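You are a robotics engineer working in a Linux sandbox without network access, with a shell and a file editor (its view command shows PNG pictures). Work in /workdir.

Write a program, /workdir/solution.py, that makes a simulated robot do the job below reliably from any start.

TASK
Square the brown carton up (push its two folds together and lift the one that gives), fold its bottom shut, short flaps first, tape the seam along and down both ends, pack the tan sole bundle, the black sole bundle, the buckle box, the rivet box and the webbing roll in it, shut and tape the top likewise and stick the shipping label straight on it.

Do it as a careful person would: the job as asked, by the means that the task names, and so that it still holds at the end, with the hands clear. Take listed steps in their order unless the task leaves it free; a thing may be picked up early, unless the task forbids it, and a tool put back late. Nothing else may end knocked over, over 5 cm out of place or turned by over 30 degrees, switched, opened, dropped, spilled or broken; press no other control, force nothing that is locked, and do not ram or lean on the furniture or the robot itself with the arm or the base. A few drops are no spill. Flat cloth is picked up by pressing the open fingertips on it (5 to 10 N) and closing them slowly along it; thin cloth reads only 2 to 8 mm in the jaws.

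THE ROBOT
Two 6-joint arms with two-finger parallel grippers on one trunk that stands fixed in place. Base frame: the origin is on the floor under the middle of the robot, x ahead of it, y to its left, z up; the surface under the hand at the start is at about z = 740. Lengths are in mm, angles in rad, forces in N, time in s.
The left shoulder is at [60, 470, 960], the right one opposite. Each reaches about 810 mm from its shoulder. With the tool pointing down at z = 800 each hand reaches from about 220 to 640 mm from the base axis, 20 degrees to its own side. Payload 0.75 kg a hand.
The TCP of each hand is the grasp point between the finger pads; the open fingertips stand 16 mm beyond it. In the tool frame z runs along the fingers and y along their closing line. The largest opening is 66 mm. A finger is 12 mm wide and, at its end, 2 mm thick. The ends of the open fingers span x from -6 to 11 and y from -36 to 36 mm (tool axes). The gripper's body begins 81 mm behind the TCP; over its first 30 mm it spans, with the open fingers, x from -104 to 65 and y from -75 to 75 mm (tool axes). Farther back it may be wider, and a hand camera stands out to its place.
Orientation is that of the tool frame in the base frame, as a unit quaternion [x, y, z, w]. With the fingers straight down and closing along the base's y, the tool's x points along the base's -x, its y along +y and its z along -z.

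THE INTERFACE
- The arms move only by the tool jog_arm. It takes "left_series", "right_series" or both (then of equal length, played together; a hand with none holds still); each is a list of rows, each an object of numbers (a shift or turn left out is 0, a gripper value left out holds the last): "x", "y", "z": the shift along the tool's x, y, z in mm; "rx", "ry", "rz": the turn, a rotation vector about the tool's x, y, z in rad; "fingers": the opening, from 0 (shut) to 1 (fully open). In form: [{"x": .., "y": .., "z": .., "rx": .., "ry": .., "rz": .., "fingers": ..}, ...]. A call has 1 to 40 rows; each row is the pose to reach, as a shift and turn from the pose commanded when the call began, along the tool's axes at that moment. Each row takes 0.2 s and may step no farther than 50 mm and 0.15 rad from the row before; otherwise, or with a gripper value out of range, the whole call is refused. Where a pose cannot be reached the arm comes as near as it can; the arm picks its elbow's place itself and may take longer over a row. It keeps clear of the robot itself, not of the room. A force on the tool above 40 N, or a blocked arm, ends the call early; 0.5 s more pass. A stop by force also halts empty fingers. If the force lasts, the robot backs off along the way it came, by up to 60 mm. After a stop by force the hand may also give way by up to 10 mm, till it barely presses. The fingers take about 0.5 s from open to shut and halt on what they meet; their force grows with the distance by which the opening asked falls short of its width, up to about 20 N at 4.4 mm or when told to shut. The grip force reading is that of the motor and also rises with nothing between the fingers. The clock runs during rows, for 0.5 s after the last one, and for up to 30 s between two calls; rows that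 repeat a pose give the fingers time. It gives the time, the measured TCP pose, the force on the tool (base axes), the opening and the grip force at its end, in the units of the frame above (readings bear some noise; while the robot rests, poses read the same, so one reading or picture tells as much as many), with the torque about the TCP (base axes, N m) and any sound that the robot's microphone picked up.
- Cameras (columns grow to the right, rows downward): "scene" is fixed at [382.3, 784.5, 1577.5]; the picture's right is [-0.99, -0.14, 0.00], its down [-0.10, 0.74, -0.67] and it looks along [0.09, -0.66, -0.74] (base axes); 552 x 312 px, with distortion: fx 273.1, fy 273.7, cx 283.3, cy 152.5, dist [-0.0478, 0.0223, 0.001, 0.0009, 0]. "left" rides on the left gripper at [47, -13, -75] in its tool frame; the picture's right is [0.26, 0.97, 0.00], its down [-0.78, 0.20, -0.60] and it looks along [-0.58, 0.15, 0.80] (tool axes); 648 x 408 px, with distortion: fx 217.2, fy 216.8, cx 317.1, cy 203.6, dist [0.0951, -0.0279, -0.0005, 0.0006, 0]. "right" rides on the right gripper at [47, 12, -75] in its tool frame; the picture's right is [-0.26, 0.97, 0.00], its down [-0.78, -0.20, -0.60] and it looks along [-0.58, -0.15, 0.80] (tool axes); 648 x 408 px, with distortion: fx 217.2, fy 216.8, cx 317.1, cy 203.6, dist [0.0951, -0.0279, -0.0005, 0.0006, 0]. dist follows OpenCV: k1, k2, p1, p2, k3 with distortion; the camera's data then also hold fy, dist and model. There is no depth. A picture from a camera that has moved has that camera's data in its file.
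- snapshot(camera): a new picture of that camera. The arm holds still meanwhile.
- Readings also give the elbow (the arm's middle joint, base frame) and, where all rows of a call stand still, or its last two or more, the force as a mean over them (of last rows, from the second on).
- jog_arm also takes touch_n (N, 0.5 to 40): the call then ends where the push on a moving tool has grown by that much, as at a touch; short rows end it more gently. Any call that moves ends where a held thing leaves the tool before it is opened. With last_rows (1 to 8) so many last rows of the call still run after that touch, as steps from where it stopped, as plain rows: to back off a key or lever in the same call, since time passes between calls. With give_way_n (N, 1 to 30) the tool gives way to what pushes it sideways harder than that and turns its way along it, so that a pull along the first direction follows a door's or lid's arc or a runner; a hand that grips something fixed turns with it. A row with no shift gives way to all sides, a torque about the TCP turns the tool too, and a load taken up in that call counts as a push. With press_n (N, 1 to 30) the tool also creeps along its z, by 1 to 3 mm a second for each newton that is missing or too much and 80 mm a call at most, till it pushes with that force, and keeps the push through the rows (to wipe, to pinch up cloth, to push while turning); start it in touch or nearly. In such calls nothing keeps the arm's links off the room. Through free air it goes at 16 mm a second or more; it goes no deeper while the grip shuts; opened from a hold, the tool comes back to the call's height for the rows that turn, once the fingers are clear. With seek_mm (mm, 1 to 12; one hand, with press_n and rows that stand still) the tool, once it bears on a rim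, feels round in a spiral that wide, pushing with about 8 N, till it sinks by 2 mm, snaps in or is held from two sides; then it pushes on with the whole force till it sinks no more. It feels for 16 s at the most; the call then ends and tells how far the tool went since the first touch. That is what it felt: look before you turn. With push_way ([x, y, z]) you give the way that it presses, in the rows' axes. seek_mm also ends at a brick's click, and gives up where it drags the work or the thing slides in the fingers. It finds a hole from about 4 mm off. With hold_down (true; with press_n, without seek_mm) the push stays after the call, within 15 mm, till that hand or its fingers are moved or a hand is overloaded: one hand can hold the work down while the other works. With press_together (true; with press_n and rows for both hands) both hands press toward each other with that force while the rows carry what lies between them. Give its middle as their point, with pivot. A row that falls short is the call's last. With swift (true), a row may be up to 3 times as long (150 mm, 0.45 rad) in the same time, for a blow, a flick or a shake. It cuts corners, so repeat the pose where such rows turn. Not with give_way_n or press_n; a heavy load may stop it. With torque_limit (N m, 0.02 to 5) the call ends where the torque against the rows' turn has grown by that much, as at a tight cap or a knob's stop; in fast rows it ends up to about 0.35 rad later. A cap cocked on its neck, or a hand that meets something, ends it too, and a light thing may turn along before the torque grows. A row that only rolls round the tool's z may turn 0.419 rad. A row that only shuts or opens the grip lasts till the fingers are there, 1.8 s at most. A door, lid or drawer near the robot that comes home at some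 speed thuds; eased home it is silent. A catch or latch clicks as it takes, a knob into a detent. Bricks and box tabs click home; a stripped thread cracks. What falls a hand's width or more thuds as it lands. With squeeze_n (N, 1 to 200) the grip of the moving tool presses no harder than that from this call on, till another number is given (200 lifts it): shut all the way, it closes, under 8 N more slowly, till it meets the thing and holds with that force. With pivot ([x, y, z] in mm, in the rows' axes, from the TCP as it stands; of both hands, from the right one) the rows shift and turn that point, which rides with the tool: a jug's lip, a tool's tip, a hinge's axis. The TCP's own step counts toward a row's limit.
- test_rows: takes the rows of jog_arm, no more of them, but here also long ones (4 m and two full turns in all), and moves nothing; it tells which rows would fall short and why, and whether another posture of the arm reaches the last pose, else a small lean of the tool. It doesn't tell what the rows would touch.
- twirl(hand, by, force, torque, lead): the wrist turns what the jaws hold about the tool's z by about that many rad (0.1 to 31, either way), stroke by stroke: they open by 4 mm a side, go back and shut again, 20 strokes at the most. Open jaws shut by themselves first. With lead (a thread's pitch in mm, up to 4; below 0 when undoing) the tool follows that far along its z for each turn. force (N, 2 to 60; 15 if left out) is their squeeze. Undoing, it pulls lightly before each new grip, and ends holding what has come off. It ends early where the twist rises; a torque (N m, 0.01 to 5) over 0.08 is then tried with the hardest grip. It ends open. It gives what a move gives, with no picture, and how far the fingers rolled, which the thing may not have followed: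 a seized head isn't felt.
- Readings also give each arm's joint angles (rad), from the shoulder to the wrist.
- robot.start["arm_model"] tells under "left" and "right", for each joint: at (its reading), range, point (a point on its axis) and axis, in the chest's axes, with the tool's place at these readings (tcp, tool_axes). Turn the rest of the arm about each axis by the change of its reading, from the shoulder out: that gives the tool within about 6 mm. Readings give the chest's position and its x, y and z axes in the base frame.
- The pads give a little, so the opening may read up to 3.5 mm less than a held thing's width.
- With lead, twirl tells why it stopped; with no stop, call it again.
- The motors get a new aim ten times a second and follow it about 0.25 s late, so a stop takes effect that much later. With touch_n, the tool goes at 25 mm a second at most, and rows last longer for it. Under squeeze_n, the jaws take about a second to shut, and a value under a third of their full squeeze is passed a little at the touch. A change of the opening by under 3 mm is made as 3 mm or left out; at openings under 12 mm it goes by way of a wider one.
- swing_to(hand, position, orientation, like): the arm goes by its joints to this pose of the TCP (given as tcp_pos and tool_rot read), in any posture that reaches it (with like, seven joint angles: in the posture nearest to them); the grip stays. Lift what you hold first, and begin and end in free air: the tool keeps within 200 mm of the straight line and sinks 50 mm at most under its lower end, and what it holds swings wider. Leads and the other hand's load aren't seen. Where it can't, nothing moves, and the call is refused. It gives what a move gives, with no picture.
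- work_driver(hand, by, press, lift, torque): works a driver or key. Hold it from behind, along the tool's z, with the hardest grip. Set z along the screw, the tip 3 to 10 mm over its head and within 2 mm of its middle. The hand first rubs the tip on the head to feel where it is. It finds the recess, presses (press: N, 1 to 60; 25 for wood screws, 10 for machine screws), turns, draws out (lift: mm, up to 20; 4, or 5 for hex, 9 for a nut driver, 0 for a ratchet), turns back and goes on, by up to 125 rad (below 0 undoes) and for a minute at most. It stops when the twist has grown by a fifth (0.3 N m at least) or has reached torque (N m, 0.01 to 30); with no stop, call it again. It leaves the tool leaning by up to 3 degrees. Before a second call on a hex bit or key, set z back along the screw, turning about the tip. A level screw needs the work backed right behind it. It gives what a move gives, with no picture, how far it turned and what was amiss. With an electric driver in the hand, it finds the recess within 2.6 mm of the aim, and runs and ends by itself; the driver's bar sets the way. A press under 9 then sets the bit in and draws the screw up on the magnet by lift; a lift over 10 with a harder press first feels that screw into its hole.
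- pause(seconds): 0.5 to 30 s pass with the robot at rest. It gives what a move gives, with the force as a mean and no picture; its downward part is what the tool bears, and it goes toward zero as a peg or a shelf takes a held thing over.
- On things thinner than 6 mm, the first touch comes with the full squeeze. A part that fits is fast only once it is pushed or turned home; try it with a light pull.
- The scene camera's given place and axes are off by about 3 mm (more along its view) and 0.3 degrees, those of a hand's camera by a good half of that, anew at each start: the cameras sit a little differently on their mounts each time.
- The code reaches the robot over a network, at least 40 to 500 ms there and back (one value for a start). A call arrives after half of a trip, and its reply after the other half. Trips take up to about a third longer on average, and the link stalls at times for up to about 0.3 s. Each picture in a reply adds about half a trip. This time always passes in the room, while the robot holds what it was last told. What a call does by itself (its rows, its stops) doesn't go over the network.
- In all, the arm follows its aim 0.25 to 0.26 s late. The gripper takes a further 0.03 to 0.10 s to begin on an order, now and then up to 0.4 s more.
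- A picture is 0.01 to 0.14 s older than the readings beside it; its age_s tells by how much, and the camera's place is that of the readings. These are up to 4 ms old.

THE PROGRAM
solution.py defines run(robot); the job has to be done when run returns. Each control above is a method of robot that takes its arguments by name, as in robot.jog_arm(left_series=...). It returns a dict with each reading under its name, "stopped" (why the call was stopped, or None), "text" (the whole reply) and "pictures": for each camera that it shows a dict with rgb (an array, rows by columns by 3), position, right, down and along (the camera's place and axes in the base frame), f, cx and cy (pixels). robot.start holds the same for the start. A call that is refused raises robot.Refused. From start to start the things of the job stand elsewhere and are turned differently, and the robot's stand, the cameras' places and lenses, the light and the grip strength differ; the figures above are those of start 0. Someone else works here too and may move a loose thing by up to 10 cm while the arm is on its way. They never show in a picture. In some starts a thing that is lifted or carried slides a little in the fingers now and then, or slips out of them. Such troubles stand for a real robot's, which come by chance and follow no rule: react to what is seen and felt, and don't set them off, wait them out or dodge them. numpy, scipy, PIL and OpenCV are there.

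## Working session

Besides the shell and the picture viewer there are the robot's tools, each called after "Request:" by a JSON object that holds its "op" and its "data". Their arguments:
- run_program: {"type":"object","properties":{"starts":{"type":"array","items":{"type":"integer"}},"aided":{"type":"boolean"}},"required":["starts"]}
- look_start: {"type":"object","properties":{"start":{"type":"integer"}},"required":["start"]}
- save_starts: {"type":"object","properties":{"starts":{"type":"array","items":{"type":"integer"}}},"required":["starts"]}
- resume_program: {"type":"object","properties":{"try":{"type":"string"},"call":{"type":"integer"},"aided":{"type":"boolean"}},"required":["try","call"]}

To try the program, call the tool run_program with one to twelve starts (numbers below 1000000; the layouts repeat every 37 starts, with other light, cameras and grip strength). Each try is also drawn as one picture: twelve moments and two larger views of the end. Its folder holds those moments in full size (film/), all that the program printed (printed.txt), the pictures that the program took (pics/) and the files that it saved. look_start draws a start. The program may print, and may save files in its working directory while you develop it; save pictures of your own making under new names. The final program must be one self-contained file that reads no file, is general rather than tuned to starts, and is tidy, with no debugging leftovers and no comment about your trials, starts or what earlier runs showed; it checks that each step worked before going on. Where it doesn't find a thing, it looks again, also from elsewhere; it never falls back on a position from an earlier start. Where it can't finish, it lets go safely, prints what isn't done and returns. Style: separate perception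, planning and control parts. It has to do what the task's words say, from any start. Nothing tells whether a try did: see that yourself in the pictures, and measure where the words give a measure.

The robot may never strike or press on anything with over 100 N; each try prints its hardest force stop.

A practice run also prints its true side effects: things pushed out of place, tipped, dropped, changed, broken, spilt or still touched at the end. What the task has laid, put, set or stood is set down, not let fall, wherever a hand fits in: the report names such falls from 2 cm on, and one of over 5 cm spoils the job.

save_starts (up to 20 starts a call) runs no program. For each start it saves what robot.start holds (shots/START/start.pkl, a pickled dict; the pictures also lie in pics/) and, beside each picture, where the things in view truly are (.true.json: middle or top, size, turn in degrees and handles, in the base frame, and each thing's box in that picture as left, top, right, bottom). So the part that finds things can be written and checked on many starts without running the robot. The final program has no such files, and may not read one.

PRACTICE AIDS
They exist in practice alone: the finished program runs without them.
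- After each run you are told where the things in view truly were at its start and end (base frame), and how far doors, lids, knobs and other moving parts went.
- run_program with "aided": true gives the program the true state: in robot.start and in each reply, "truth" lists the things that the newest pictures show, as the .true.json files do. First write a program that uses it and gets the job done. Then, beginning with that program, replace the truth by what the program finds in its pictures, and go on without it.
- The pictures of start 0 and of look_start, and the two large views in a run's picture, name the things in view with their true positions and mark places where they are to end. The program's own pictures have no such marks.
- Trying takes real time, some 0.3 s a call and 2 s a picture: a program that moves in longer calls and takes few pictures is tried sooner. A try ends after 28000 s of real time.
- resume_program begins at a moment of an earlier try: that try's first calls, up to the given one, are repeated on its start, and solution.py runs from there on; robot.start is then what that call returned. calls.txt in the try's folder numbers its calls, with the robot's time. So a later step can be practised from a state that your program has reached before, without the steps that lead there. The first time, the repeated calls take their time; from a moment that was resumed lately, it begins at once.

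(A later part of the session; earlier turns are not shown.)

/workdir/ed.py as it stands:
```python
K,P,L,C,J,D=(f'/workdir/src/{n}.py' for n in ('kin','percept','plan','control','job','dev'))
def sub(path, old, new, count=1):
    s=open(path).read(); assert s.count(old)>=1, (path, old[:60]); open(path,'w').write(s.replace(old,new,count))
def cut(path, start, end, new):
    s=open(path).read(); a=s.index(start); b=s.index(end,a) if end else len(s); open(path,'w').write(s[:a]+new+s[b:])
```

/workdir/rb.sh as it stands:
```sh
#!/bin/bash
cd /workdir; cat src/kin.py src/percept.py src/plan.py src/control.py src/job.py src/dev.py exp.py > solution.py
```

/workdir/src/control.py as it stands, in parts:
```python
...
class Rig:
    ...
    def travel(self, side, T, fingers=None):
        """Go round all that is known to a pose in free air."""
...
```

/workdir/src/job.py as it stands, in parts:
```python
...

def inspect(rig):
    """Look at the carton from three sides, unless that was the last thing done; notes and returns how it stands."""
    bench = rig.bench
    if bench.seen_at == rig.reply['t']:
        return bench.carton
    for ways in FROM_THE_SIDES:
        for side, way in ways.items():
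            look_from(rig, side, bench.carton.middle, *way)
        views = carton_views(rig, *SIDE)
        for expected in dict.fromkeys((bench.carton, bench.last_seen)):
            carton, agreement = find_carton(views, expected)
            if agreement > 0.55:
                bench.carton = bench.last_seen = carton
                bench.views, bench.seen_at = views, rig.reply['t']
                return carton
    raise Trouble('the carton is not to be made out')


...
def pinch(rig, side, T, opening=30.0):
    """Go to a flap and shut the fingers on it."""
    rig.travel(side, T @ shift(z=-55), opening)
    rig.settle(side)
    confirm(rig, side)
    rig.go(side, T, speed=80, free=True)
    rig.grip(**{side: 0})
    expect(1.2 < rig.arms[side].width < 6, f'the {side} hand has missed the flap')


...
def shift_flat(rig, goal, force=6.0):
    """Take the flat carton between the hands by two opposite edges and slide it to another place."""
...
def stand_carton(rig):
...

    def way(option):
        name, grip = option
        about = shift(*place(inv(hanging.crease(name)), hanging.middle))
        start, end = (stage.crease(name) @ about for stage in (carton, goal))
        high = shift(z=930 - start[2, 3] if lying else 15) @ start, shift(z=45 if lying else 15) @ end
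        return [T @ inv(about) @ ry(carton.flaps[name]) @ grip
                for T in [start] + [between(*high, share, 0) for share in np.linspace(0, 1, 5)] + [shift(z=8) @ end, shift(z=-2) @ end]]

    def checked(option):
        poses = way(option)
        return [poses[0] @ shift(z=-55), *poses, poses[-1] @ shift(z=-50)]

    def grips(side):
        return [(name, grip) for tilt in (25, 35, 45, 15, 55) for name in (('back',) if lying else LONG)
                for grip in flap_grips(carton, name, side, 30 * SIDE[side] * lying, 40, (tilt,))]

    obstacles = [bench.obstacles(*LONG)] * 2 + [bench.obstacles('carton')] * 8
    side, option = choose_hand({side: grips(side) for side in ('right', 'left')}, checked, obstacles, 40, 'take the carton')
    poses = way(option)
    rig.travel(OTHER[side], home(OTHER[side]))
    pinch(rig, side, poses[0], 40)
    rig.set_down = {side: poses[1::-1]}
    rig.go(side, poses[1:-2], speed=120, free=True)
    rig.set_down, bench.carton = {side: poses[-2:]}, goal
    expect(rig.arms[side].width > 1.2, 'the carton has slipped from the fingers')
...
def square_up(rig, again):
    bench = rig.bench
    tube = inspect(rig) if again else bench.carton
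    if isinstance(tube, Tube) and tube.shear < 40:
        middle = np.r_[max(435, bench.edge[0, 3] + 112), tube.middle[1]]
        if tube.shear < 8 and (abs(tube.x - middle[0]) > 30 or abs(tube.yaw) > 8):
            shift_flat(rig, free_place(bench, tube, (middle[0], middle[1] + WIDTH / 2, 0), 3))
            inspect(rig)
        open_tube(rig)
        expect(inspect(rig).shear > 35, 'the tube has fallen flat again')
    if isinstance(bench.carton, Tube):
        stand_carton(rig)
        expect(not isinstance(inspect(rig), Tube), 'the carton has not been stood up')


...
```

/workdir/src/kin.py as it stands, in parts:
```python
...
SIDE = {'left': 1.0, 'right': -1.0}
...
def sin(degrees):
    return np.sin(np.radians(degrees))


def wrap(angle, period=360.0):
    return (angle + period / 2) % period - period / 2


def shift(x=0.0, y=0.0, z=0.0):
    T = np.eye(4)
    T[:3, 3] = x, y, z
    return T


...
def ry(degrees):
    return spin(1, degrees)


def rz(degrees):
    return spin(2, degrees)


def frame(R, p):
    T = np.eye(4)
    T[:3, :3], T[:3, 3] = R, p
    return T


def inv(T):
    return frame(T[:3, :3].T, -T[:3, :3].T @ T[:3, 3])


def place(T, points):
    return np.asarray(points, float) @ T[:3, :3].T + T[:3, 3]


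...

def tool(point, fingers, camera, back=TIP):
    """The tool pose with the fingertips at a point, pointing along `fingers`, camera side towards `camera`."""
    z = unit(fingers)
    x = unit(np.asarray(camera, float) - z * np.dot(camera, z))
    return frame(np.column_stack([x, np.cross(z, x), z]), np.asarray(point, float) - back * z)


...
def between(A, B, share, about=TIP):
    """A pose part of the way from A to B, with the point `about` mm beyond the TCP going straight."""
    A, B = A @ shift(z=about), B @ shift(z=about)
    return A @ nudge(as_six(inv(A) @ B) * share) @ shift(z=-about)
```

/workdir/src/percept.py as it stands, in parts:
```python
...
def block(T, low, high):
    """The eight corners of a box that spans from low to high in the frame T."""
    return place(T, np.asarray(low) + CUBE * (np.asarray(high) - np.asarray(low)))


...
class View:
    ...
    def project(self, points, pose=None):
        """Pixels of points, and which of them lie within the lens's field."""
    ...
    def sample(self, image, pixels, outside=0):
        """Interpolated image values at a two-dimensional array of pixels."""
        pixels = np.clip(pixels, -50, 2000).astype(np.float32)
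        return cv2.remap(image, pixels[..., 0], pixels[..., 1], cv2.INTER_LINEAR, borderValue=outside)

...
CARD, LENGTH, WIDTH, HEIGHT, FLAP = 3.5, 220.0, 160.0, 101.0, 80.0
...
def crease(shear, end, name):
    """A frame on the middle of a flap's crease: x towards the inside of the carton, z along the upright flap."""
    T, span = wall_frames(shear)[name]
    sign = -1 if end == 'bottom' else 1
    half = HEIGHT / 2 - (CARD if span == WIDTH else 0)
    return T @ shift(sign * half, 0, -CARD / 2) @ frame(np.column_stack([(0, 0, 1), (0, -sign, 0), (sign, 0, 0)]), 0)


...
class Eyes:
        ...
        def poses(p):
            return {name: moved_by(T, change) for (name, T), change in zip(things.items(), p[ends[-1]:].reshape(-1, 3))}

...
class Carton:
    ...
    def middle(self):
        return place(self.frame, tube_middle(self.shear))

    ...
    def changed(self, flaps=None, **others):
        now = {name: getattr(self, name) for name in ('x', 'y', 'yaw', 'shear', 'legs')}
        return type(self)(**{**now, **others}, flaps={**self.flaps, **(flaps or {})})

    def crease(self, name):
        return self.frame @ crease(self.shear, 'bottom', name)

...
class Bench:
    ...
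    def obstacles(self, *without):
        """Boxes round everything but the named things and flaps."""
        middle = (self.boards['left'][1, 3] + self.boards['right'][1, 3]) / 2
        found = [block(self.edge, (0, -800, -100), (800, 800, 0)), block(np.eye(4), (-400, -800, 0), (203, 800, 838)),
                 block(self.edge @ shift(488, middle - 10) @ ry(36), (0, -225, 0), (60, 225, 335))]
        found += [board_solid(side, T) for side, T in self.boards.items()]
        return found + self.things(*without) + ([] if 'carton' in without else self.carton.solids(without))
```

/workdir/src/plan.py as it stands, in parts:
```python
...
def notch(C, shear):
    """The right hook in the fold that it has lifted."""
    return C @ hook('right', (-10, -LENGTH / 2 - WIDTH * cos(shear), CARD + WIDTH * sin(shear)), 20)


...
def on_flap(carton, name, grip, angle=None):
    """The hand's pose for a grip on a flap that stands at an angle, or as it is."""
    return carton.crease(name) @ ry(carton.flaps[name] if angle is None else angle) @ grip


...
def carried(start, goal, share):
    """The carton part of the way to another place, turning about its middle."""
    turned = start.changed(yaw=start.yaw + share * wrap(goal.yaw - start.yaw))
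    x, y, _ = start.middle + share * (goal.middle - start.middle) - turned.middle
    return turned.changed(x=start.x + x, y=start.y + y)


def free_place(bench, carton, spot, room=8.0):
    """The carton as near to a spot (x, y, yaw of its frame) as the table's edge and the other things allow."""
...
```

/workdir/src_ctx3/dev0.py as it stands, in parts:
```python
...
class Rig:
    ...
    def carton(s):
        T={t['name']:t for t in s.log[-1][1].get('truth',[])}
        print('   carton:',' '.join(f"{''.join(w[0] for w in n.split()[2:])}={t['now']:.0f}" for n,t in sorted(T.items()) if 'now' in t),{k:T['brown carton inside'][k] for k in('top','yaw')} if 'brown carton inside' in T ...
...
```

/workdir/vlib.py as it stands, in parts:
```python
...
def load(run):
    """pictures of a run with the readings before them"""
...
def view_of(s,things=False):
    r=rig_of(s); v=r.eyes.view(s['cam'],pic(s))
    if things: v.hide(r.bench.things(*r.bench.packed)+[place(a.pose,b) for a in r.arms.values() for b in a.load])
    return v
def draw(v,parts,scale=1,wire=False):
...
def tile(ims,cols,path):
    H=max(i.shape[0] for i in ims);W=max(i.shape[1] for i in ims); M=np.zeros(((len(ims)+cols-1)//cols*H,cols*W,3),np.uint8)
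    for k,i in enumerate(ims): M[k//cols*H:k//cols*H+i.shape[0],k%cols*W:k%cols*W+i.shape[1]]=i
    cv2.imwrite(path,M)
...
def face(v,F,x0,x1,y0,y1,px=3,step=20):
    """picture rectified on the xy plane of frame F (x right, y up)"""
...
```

```bash
cd /workdir && python3 - <<'E'
from ed import *
cut(J,"        return [T @ inv(about) @ ry(carton","    def checked",'''        stages = [between(*high, share, 0) for share in np.linspace(0, 1, 5)] + [shift(z=8) @ end, shift(z=-2) @ end]
        return [on_flap(carton, name, ry(-9 * lying) @ grip)] + [T @ inv(about) @ ry(carton.flaps[name]) @ grip for T in stages]

''')
sub(J,"30 * SIDE[side] * lying, 40,","45 * SIDE[side] * lying, 44,")
sub(J,"max(435, bench.edge[0, 3] + 112)","max(465, bench.edge[0, 3] + 115)")
sub(J,"abs(tube.x - middle[0]) > 30","abs(tube.x - middle[0]) > 28")
E
./rb.sh; python3 mock.py -v -w 1
```

```text
[1]    0    0s  0.0m == 0 survey
   5    9s  0.0m == 1 squaring the carton up
   5    9s  0.0m > open_tube
  36   71s  0.0m > stand_carton
  r0 st239 [  66.   24.  145. -159.   73.   92.] gap -5 box1 [-98.   0. 419.] hand pt [ -25.   76. -112.]
  r1 st291 [  62.   29.  134. -162.   67.   91.] gap 13 box23 [ 353. -177.  809.] hand pt [ 66.  35. -98.]
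  r2 st290 [  62.    8.  134. -159.   54.   77.] gap 60 box0 [650.   0. 690.] hand pt [-16.  20. -72.]
  r3 st342 [  58.    1.  123. -149.   20.   80.] gap 60 box0 [650.   0. 690.] hand pt [-16.  20. -72.]
  r4 st411 [ 50.   4. 106.  21.  11. -78.] gap 60 box0 [650.   0. 690.] hand pt [-16.  20. -72.]
  r5 st481 [ 43.  15.  86.  33.  38. -76.] gap 60 box0 [650.   0. 690.] hand pt [-16.  20. -72.]
  r6 st542 [ 37.  31.  64.  40.  61. -65.] gap 60 box0 [650.   0. 690.] hand pt [-16.  20. -72.]
  r7 st529 [ 37.  32.  70.  43.  56. -70.] gap 60 box0 [650.   0. 690.] hand pt [-16.  20. -72.]
  r8 st526 [ 37.  32.  71.  43.  55. -72.] gap 60 box0 [650.   0. 690.] hand pt [-16.  20. -72.]
  r9 st518 [ 34.  26.  74.  43.  59. -72.] gap 60 box0 [650.   0. 690.] hand pt [-16.  20. -72.]
  l0 st360 [  74.   33.  118. -146.   59.   81.] gap -5 box1 [-98.   0. 419.] hand pt [ -25.  -76. -112.]
  l1 st409 [  71.   39.  106. -148.   53.   79.] gap -0 box18 [353.  46. 811.] hand pt [ 28. -20. -55.]
  l2 st408 [  71.   25.  107. -144.   47.   63.] gap 60 box0 [650.   0. 690.] hand pt [-16.  20. -72.]
  l3 st428 [  66.   16.  101. -120.   21.   53.] gap 60 box0 [650.   0. 690.] hand pt [-16.  20. -72.]
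  l4 st468 [ 57.  15.  90.  -8.  15. -46.] gap 60 box0 [650.   0. 690.] hand pt [-16.  20. -72.]
  l5 st515 [ 48.  22.  75.  26.  39. -66.] gap 60 box0 [650.   0. 690.] hand pt [-16.  20. -72.]
  l6 st558 [ 40.  35.  57.  38.  62. -61.] gap 60 box0 [650.   0. 690.] hand pt [-16.  20. -72.]
  l7 st546 [ 40.  36.  63.  41.  57. -66.] gap 60 box0 [650.   0. 690.] hand pt [-16.  20. -72.]
  l8 st543 [ 40.  36.  64.  41.  55. -67.] gap 60 box0 [650.   0. 690.] hand pt [-16.  20. -72.]
  l9 st533 [ 36.  30.  68.  41.  59. -68.] gap 60 box0 [650.   0. 690.] hand pt [-16.  20. -72.]
  36   71s  0.0m TROUBLE neither hand has room to take the carton ['square_up', 'stand_carton', 'choose_hand', '<lambda>']
36 Trouble: neither hand has room to take the carton
  36   71s  0.0m > recover
  40   76s  0.0m GAVE UP squaring the carton up
  42   82s  0.0m end
     calls 42 sim 82s cpu 1s
```

```bash
cd /workdir && python3 - <<'E'
from ed import *
sub(P,"(203, 800, 838)","(195, 800, 838)")
sub(J,"return [poses[0] @ shift(z=-55), *poses,","return [poses[0] @ shift(z=-52), *poses,")
sub(J,"rig.travel(side, T @ shift(z=-55), opening)","rig.travel(side, T @ shift(z=-52), opening)")
sub(J,"for tilt in (25, 35, 45, 15, 55)","for tilt in (25, 35, 40, 45, 15, 55)")
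E
./rb.sh; python3 mock.py -v -w 1
```

```text
[1]    0    0s  0.0m == 0 survey
   5    9s  0.0m == 1 squaring the carton up
   5    9s  0.0m > open_tube
  36   71s  0.0m > stand_carton
  r0 st242 [  65.   24.  144. -159.   73.   92.] gap -4 box1 [-102.    0.  419.] hand pt [ -25.   76. -112.]
  r1 st291 [  62.   29.  134. -162.   67.   91.] gap 13 box23 [ 353. -177.  809.] hand pt [ 66.  35. -98.]
  r2 st290 [  62.    8.  134. -159.   54.   77.] gap 60 box0 [650.   0. 690.] hand pt [-16.  20. -72.]
  r3 st342 [  58.    1.  123. -149.   20.   80.] gap 60 box0 [650.   0. 690.] hand pt [-16.  20. -72.]
  r4 st411 [ 50.   4. 106.  21.  11. -78.] gap 60 box0 [650.   0. 690.] hand pt [-16.  20. -72.]
  r5 st481 [ 43.  15.  86.  33.  38. -76.] gap 60 box0 [650.   0. 690.] hand pt [-16.  20. -72.]
  r6 st542 [ 37.  31.  64.  40.  61. -65.] gap 60 box0 [650.   0. 690.] hand pt [-16.  20. -72.]
  r7 st529 [ 37.  32.  70.  43.  56. -70.] gap 60 box0 [650.   0. 690.] hand pt [-16.  20. -72.]
  r8 st526 [ 37.  32.  71.  43.  55. -72.] gap 60 box0 [650.   0. 690.] hand pt [-16.  20. -72.]
  r9 st518 [ 34.  26.  74.  43.  59. -72.] gap 60 box0 [650.   0. 690.] hand pt [-16.  20. -72.]
  l0 st363 [  74.   33.  118. -146.   59.   81.] gap -4 box1 [-102.    0.  419.] hand pt [ -25.  -76. -112.]
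  l1 st409 [  71.   39.  106. -148.   53.   79.] gap -0 box18 [353.  46. 811.] hand pt [ 28. -20. -55.]
  l2 st408 [  71.   25.  107. -144.   47.   63.] gap 60 box0 [650.   0. 690.] hand pt [-16.  20. -72.]
  l3 st428 [  66.   16.  101. -120.   21.   53.] gap 60 box0 [650.   0. 690.] hand pt [-16.  20. -72.]
  l4 st468 [ 57.  15.  90.  -8.  15. -46.] gap 60 box0 [650.   0. 690.] hand pt [-16.  20. -72.]
  l5 st515 [ 48.  22.  75.  26.  39. -66.] gap 60 box0 [650.   0. 690.] hand pt [-16.  20. -72.]
  l6 st558 [ 40.  35.  57.  38.  62. -61.] gap 60 box0 [650.   0. 690.] hand pt [-16.  20. -72.]
  l7 st546 [ 40.  36.  63.  41.  57. -66.] gap 60 box0 [650.   0. 690.] hand pt [-16.  20. -72.]
  l8 st543 [ 40.  36.  64.  41.  55. -67.] gap 60 box0 [650.   0. 690.] hand pt [-16.  20. -72.]
  l9 st533 [ 36.  30.  68.  41.  59. -68.] gap 60 box0 [650.   0. 690.] hand pt [-16.  20. -72.]
  36   71s  0.0m TROUBLE neither hand has room to take the carton ['square_up', 'stand_carton', 'choose_hand', '<lambda>']
36 Trouble: neither hand has room to take the carton
  36   71s  0.0m > recover
  40   76s  0.0m GAVE UP squaring the carton up
  42   82s  0.0m end
     calls 42 sim 82s cpu 1s
```

```bash
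cd /workdir && cat > t1.py <<'E'
from vlib import *
ims=[]
for st in (22,3):
    S=load(f'072_start{st}'); s=[s for s in S if s['cam']=='scene'][1]; v=view_of(s); v.hidden[:]=0; v.rgb=255*(v.rgb/255)**0.55
    im=draw(v,[('c',[block(np.eye(4),(-100,-300,740),(195,300,838))])],2,True); ims.append(im)
tile(ims,1,'v/a.png')
E
python3 t1.py
```

```text
(no output)
```

View /workdir/v/a.png

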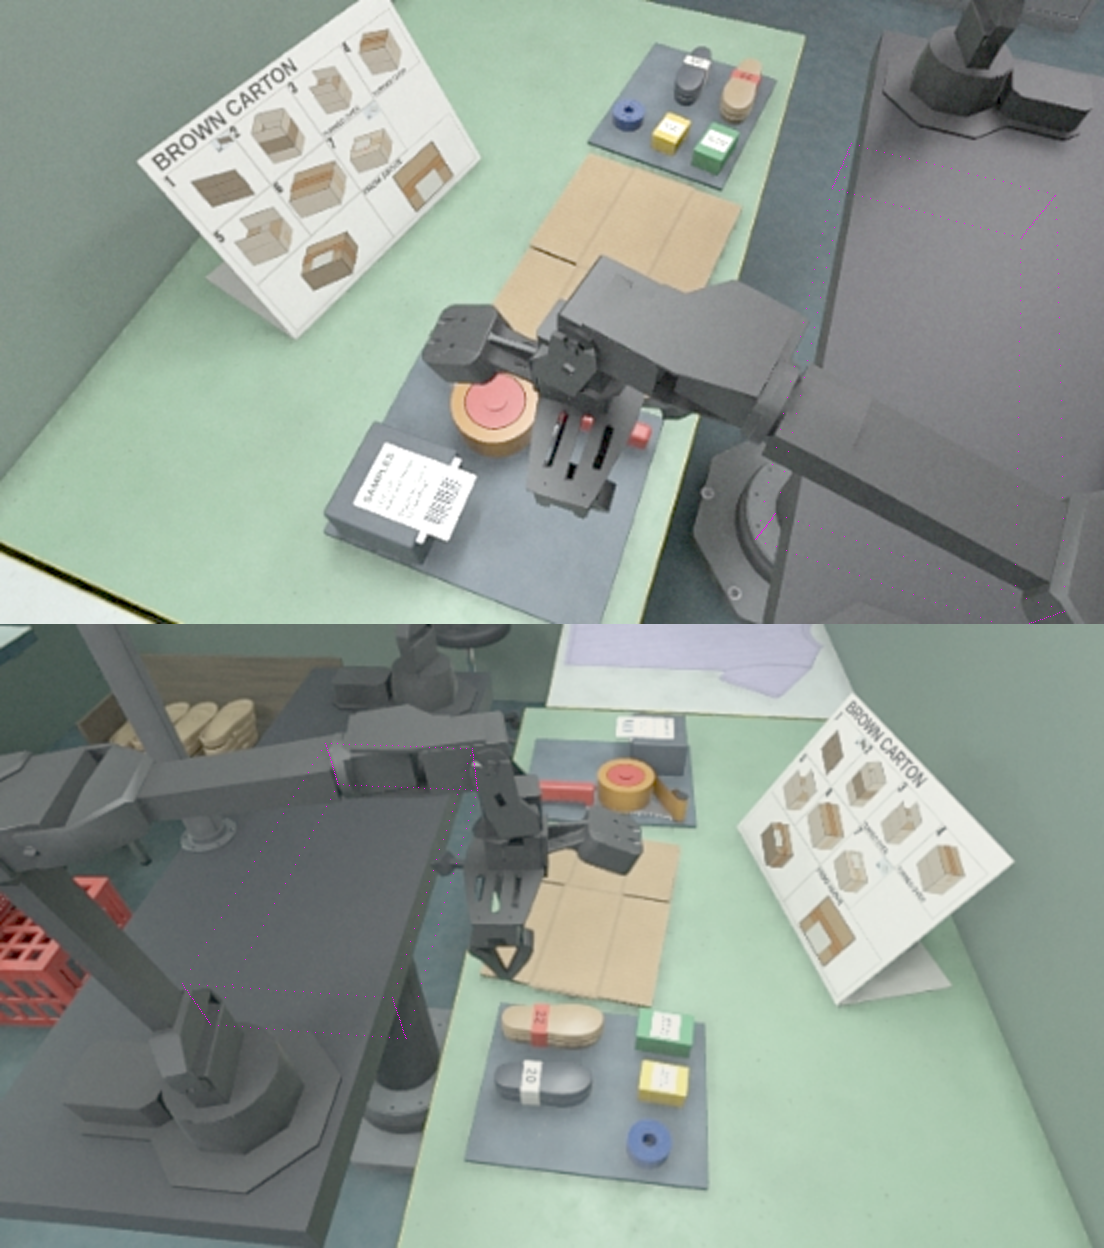

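```bash
cd /workdir && cat > t1.py <<'E'
from vlib import *
best=[]
for st in (0,3,6,14,18,22,27,31):
    e=pickle.load(open(f'/tmp/c{st}.pkl','rb'))[2]; mid=(e['left'][1,3]+e['right'][1,3])/2
    F=e['edge']@shift(488,mid-10)@ry(36)@frame(np.column_stack([(0,-1,0),(0,0,1),(-1,0,0)]),0)
    for s in load(f'072_start{st}'):
        v=view_of(s); px,ok=v.project(place(F,[(-220,0,0),(220,0,0),(220,330,0),(-220,330,0)]))
        if ok.all() and (px>-30).all() and (px<(680,440)).all() and not v.sample(v.hidden,px.mean(0)[None,None]).any(): best.append((cv2.contourArea(px.astype(np.float32)),st,s['n'],face(v,F,-240,240,-20,350,1.6,1000)))
best.sort(key=lambda b:-b[0]); print([b[:3] for b in best[:4]]); tile([b[3] for b in best[:2]],2,'v/a.png')
E
python3 t1.py
```

```text
[(65753.72845865774, 31, 20), (59383.394580361666, 6, 9), (53612.3780205528, 6, 20), (52085.327533959295, 0, 9)]
```

View /workdir/v/a.png

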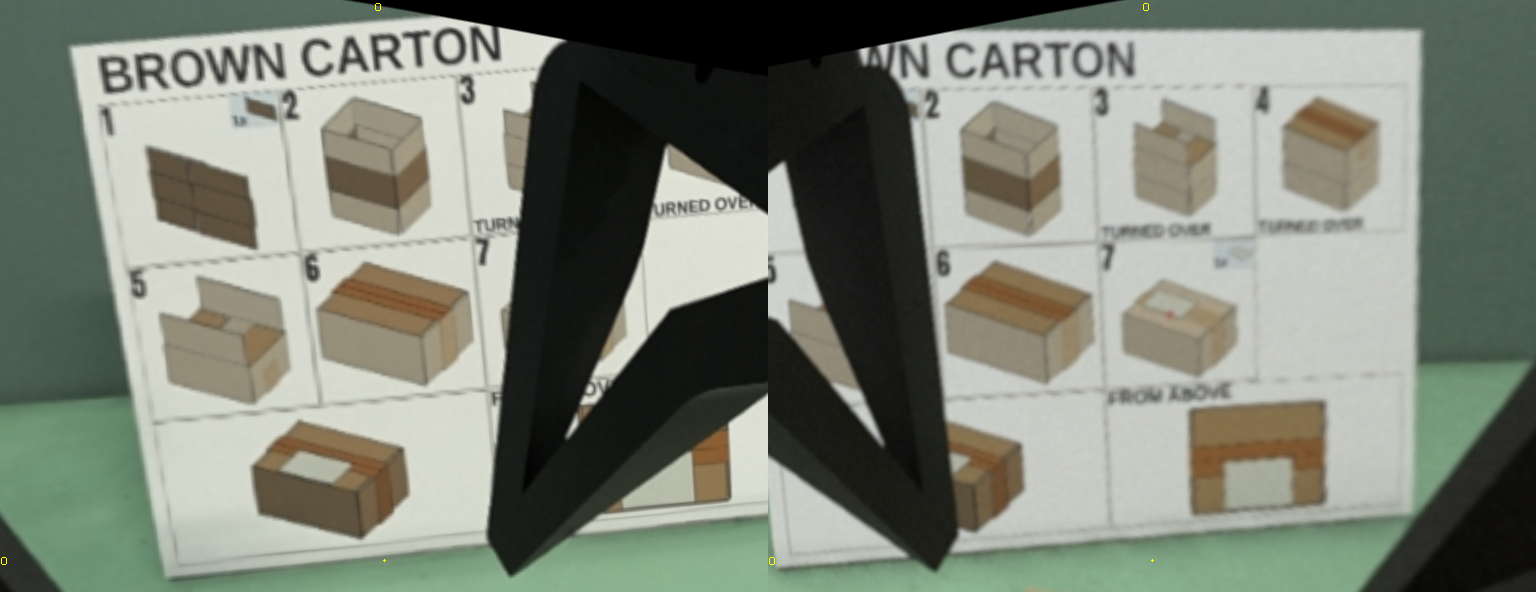

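```bash
cd /workdir && python3 - <<'E'
from ed import *
sub(P,"(195, 800, 838)","(184, 800, 838)")
E
./rb.sh; python3 mock.py -v -w 1
```

```text
[1]    0    0s  0.0m == 0 survey
   5    9s  0.0m == 1 squaring the carton up
   5    9s  0.0m > open_tube
  36   71s  0.0m > stand_carton
  l0 st363 [  74.   33.  118. -146.   59.   81.] gap 7 box1 [-108.    0.  419.] hand pt [ -25.  -76. -112.]
  l1 st409 [  71.   39.  106. -148.   53.   79.] gap -0 box18 [353.  46. 811.] hand pt [ 28. -20. -55.]
  l2 st408 [  71.   25.  107. -144.   47.   63.] gap 60 box0 [650.   0. 690.] hand pt [-16.  20. -72.]
  l3 st428 [  66.   16.  101. -120.   21.   53.] gap 60 box0 [650.   0. 690.] hand pt [-16.  20. -72.]
  l4 st468 [ 57.  15.  90.  -8.  15. -46.] gap 60 box0 [650.   0. 690.] hand pt [-16.  20. -72.]
  l5 st515 [ 48.  22.  75.  26.  39. -66.] gap 60 box0 [650.   0. 690.] hand pt [-16.  20. -72.]
  l6 st558 [ 40.  35.  57.  38.  62. -61.] gap 60 box0 [650.   0. 690.] hand pt [-16.  20. -72.]
  l7 st546 [ 40.  36.  63.  41.  57. -66.] gap 60 box0 [650.   0. 690.] hand pt [-16.  20. -72.]
  l8 st543 [ 40.  36.  64.  41.  55. -67.] gap 60 box0 [650.   0. 690.] hand pt [-16.  20. -72.]
  l9 st533 [ 36.  30.  68.  41.  59. -68.] gap 60 box0 [650.   0. 690.] hand pt [-16.  20. -72.]
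  36   71s  0.0m    chose right
  42   88s  0.0m TROUBLE the right arm cannot reach [ 383.  -54. 1051.] ['square_up', 'stand_carton', 'go', 'move', 'play', 'postures']
42 Trouble: the right arm cannot reach [ 383.  -54. 1051.]
  42   88s  0.0m > recover
  47   99s  0.0m GAVE UP squaring the carton up
  49  107s  0.0m end
     calls 49 sim 107s cpu 1s
```

```bash
cd /workdir && python3 - <<'E'
from ed import *
sub(J,"stages = [between(*high, share, 0) for share in np.linspace(0, 1, 5)]","stages = [between(*high, share, 0) for share in np.linspace(0, 1, 16 if lying else 4)]")
sub(J,"[bench.obstacles('carton')] * 8","[bench.obstacles('carton')] * 19")
E
./rb.sh; python3 mock.py -v -w 1
```

```text
[1]    0    0s  0.0m == 0 survey
   5    9s  0.0m == 1 squaring the carton up
   5    9s  0.0m > open_tube
  36   71s  0.0m > stand_carton
  r0 st242 [  65.   24.  144. -159.   73.   92.] gap 7 box1 [-108.    0.  419.] hand pt [ -25.   76. -112.]
  r1 st291 [  62.   29.  134. -162.   67.   91.] gap 13 box23 [ 353. -177.  809.] hand pt [ 66.  35. -98.]
  r2 st290 [  62.    8.  134. -159.   54.   77.] gap 60 box0 [650.   0. 690.] hand pt [-16.  20. -72.]
  r3 st300 [  62.    5.  132. -157.   45.   78.] gap 60 box0 [650.   0. 690.] hand pt [-16.  20. -72.]
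  r4 st314 [  60.    3.  129. -154.   36.   79.] gap 60 box0 [650.   0. 690.] hand pt [-16.  20. -72.]
  r5 st329 [  59.    1.  125. -152.   26.   80.] gap 60 box0 [650.   0. 690.] hand pt [-16.  20. -72.]
  r6 st346 [  57.    0.  122. -148.   18.   80.] gap 60 box0 [650.   0. 690.] hand pt [-16.  20. -72.]
  r7 st364 [  55.    1.  117. -141.    9.   76.] gap 60 box0 [650.   0. 690.] hand pt [-16.  20. -72.]
  r8 st383 [ 53.   1. 113. -84.   2.  22.] gap 60 box0 [650.   0. 690.] hand pt [-16.  20. -72.]
  r9 st402 [ 51.   3. 108.  15.   7. -74.] gap 60 box0 [650.   0. 690.] hand pt [-16.  20. -72.]
  r10 st421 [ 49.   5. 103.  24.  15. -79.] gap 60 box0 [650.   0. 690.] hand pt [-16.  20. -72.]
  r11 st440 [ 47.   7.  98.  28.  22. -79.] gap 60 box0 [650.   0. 690.] hand pt [-16.  20. -72.]
  r12 st458 [ 45.  10.  93.  31.  29. -78.] gap 60 box0 [650.   0. 690.] hand pt [-16.  20. -72.]
  r13 st476 [ 43.  14.  88.  33.  36. -76.] gap 60 box0 [650.   0. 690.] hand pt [-16.  20. -72.]
  r14 st494 [ 41.  18.  82.  35.  43. -74.] gap 60 box0 [650.   0. 690.] hand pt [-16.  20. -72.]
  r15 st511 [ 40.  22.  76.  36.  49. -71.] gap 60 box0 [650.   0. 690.] hand pt [-16.  20. -72.]
  r16 st527 [ 38.  26.  70.  38.  55. -68.] gap 60 box0 [650.   0. 690.] hand pt [-16.  20. -72.]
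  r17 st542 [ 37.  31.  64.  40.  61. -65.] gap 60 box0 [650.   0. 690.] hand pt [-16.  20. -72.]
  r18 st529 [ 37.  32.  70.  43.  56. -70.] gap 60 box0 [650.   0. 690.] hand pt [-16.  20. -72.]
  r19 st526 [ 37.  32.  71.  43.  55. -72.] gap 60 box0 [650.   0. 690.] hand pt [-16.  20. -72.]
  r20 st518 [ 34.  26.  74.  43.  59. -72.] gap 60 box0 [650.   0. 690.] hand pt [-16.  20. -72.]
  l0 st363 [  74.   33.  118. -146.   59.   81.] gap 7 box1 [-108.    0.  419.] hand pt [ -25.  -76. -112.]
  l1 st409 [  71.   39.  106. -148.   53.   79.] gap -0 box18 [353.  46. 811.] hand pt [ 28. -20. -55.]
  l2 st408 [  71.   25.  107. -144.   47.   63.] gap 60 box0 [650.   0. 690.] hand pt [-16.  20. -72.]
  l3 st411 [  70.   21.  106. -140.   40.   63.] gap 60 box0 [650.   0. 690.] hand pt [-16.  20. -72.]
  l4 st415 [  69.   19.  105. -135.   33.   62.] gap 60 box0 [650.   0. 690.] hand pt [-16.  20. -72.]
  l5 st422 [  67.   17.  103. -128.   26.   58.] gap 60 box0 [650.   0. 690.] hand pt [-16.  20. -72.]
  l6 st430 [  65.   16.  101. -117.   19.   51.] gap 60 box0 [650.   0. 690.] hand pt [-16.  20. -72.]
  l7 st440 [ 63.  15.  98. -97.  13.  34.] gap 60 box0 [650.   0. 690.] hand pt [-16.  20. -72.]
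  l8 st451 [ 61.  14.  95. -59.  10.   0.] gap 60 box0 [650.   0. 690.] hand pt [-16.  20. -72.]
  l9 st462 [ 58.  15.  92. -20.  12. -35.] gap 60 box0 [650.   0. 690.] hand pt [-16.  20. -72.]
  l10 st474 [ 56.  16.  88.   1.  18. -54.] gap 60 box0 [650.   0. 690.] hand pt [-16.  20. -72.]
  l11 st487 [ 53.  17.  84.  13.  24. -61.] gap 60 box0 [650.   0. 690.] hand pt [-16.  20. -72.]
  l12 st499 [ 51.  19.  80.  20.  31. -65.] gap 60 box0 [650.   0. 690.] hand pt [-16.  20. -72.]
  l13 st512 [ 48.  22.  76.  25.  37. -66.] gap 60 box0 [650.   0. 690.] hand pt [-16.  20. -72.]
  l14 st524 [ 46.  24.  71.  29.  44. -66.] gap 60 box0 [650.   0. 690.] hand pt [-16.  20. -72.]
  l15 st536 [ 44.  28.  67.  33.  50. -65.] gap 60 box0 [650.   0. 690.] hand pt [-16.  20. -72.]
  l16 st547 [ 42.  31.  62.  35.  56. -63.] gap 60 box0 [650.   0. 690.] hand pt [-16.  20. -72.]
  l17 st558 [ 40.  35.  57.  38.  62. -61.] gap 60 box0 [650.   0. 690.] hand pt [-16.  20. -72.]
  l18 st546 [ 40.  36.  63.  41.  57. -66.] gap 60 box0 [650.   0. 690.] hand pt [-16.  20. -72.]
  l19 st543 [ 40.  36.  64.  41.  55. -67.] gap 60 box0 [650.   0. 690.] hand pt [-16.  20. -72.]
  l20 st533 [ 36.  30.  68.  41.  59. -68.] gap 60 box0 [650.   0. 690.] hand pt [-16.  20. -72.]
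  36   71s  0.0m TROUBLE neither hand has room to take the carton ['square_up', 'stand_carton', 'choose_hand', '<lambda>']
36 Trouble: neither hand has room to take the carton
  36   71s  0.0m > recover
  40   76s  0.0m GAVE UP squaring the carton up
  42   82s  0.0m end
     calls 42 sim 82s cpu 2s
```

```bash
cd /workdir && python3 - <<'E'
from ed import *
cut(J,"    def way(option):\n        name, grip = option","    def checked",'''    def way(option):
        name, grip, swerve = option
        about = shift(*place(inv(hanging.crease(name)), hanging.middle))
        start, end = (stage.crease(name) @ about for stage in (carton, goal))
        high = shift(z=930 - start[2, 3] if lying else 15) @ start, shift(z=45 if lying else 15) @ end
        stages = [turned(between(*high, share, 0), swerve * sin(180 * share)) for share in np.linspace(0, 1, 16 if lying else 4)]
        return [on_flap(carton, name, ry(-9 * lying) @ grip)] + [T @ inv(about) @ ry(carton.flaps[name]) @ grip
                                                                 for T in stages + [shift(z=8) @ end, shift(z=-2) @ end]]

''')
sub(J,"return [(name, grip) for tilt in (25, 35, 40, 45, 15, 55)","return [(name, grip, SIDE[side] * (tilt - 15) * lying) for tilt in (25, 35, 45, 15, 55)")
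sub(K,"def tool(",'''def turned(T, degrees):
    """A pose turned about the vertical through its origin."""
    return frame(rz(degrees)[:3, :3] @ T[:3, :3], T[:3, 3])


def tool(''')
sub(L,"""    turned = start.changed(yaw=start.yaw + share * wrap(goal.yaw - start.yaw))
    x, y, _ = start.middle + share * (goal.middle - start.middle) - turned.middle
    return turned.changed(""","""    swung = start.changed(yaw=start.yaw + share * wrap(goal.yaw - start.yaw))
    x, y, _ = start.middle + share * (goal.middle - start.middle) - swung.middle
    return swung.changed(""")
sub(L,"CARD + WIDTH * sin(shear)), 20)","CARD + WIDTH * sin(shear)), np.interp(shear, (96, 134), (20, 35)))")
cut(J,"        middle = np.r_[max(465","            inspect(rig)\n        open_tube",'''        goal = free_place(bench, tube, (455, min(tube.middle[1], 50) + WIDTH / 2, 0), 3)
        if tube.shear < 8 and not (np.linalg.norm(tube.middle - goal.middle) < 18 and abs(tube.yaw) < 8):
            shift_flat(rig, goal)
''')
E
./rb.sh; python3 mock.py -v 1
```

```text
[1]    0    0s  0.0m == 0 survey
   5    9s  0.0m == 1 squaring the carton up
   5    9s  0.0m > open_tube
  36   70s  0.0m > stand_carton
  36   70s  0.0m    chose right
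  50  111s  0.0m == 2 folding the bottom shut
  50  111s  0.0m > fold_short_flap right
  64  151s  0.0m > fold_short_flap left
  79  192s  0.0m > fold_long_flaps L 385,-18 h45.0 sh88 f60 l60 b60 r60
 104  248s  0.0m == 3 taping the bottom
 104  248s  0.0m > bend (92,) (35, -35)
 114  277s  0.1m > pick_up left gun
 156  374s  0.1m > put_back left
 164  403s  0.1m == 4 turning the carton over
 164  403s  0.1m > flip U 380,-45 h90.0 sh90 f0 l0 b0 r0
 164  403s  0.1m    chose {'left': ('left', 1, -1, (15, -40), -8), 'right': ('right', 1, -1, (25, -35), -8)}
 177  442s  0.1m == 5 opening the top wide
 177  442s  0.1m > bend (-80,)
 187  472s  0.1m == 6 packing the goods
 188  475s  0.1m > pick_up right tan sole bundle
 196  488s  0.1m > put_in
 201  499s  0.1m > pick_up right black sole bundle
 210  512s  0.1m > put_in
 215  523s  0.1m > pick_up right buckle box
 223  535s  0.1m > put_in
 228  546s  0.1m > pick_up right rivet box
 237  559s  0.1m > put_in
 242  571s  0.1m > pick_up right webbing roll
 250  584s  0.1m > put_in
 255  596s  0.2m == 7 shutting the top
 258  604s  0.2m > bend (20, -15)
 272  645s  0.2m > fold_short_flap right
 286  686s  0.2m > fold_short_flap left
 300  725s  0.2m > fold_long_flaps U 385,-18 h45.0 sh88 f60 l60 b60 r60
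 326  783s  0.2m == 8 taping the top
 326  783s  0.2m > bend (92,) (35, -35)
 336  813s  0.2m > pick_up left gun
 378  909s  0.2m > put_back left
 386  939s  0.3m == 9 sticking the label on
 386  939s  0.3m > peel_label
 393  962s  0.3m > lay_label
 403  995s  0.3m > wipe_label
 403  995s  0.3m    chose left
 410 1027s  0.3m finished
 412 1034s  0.3m end
     calls 412 sim 1034s cpu 16s
```

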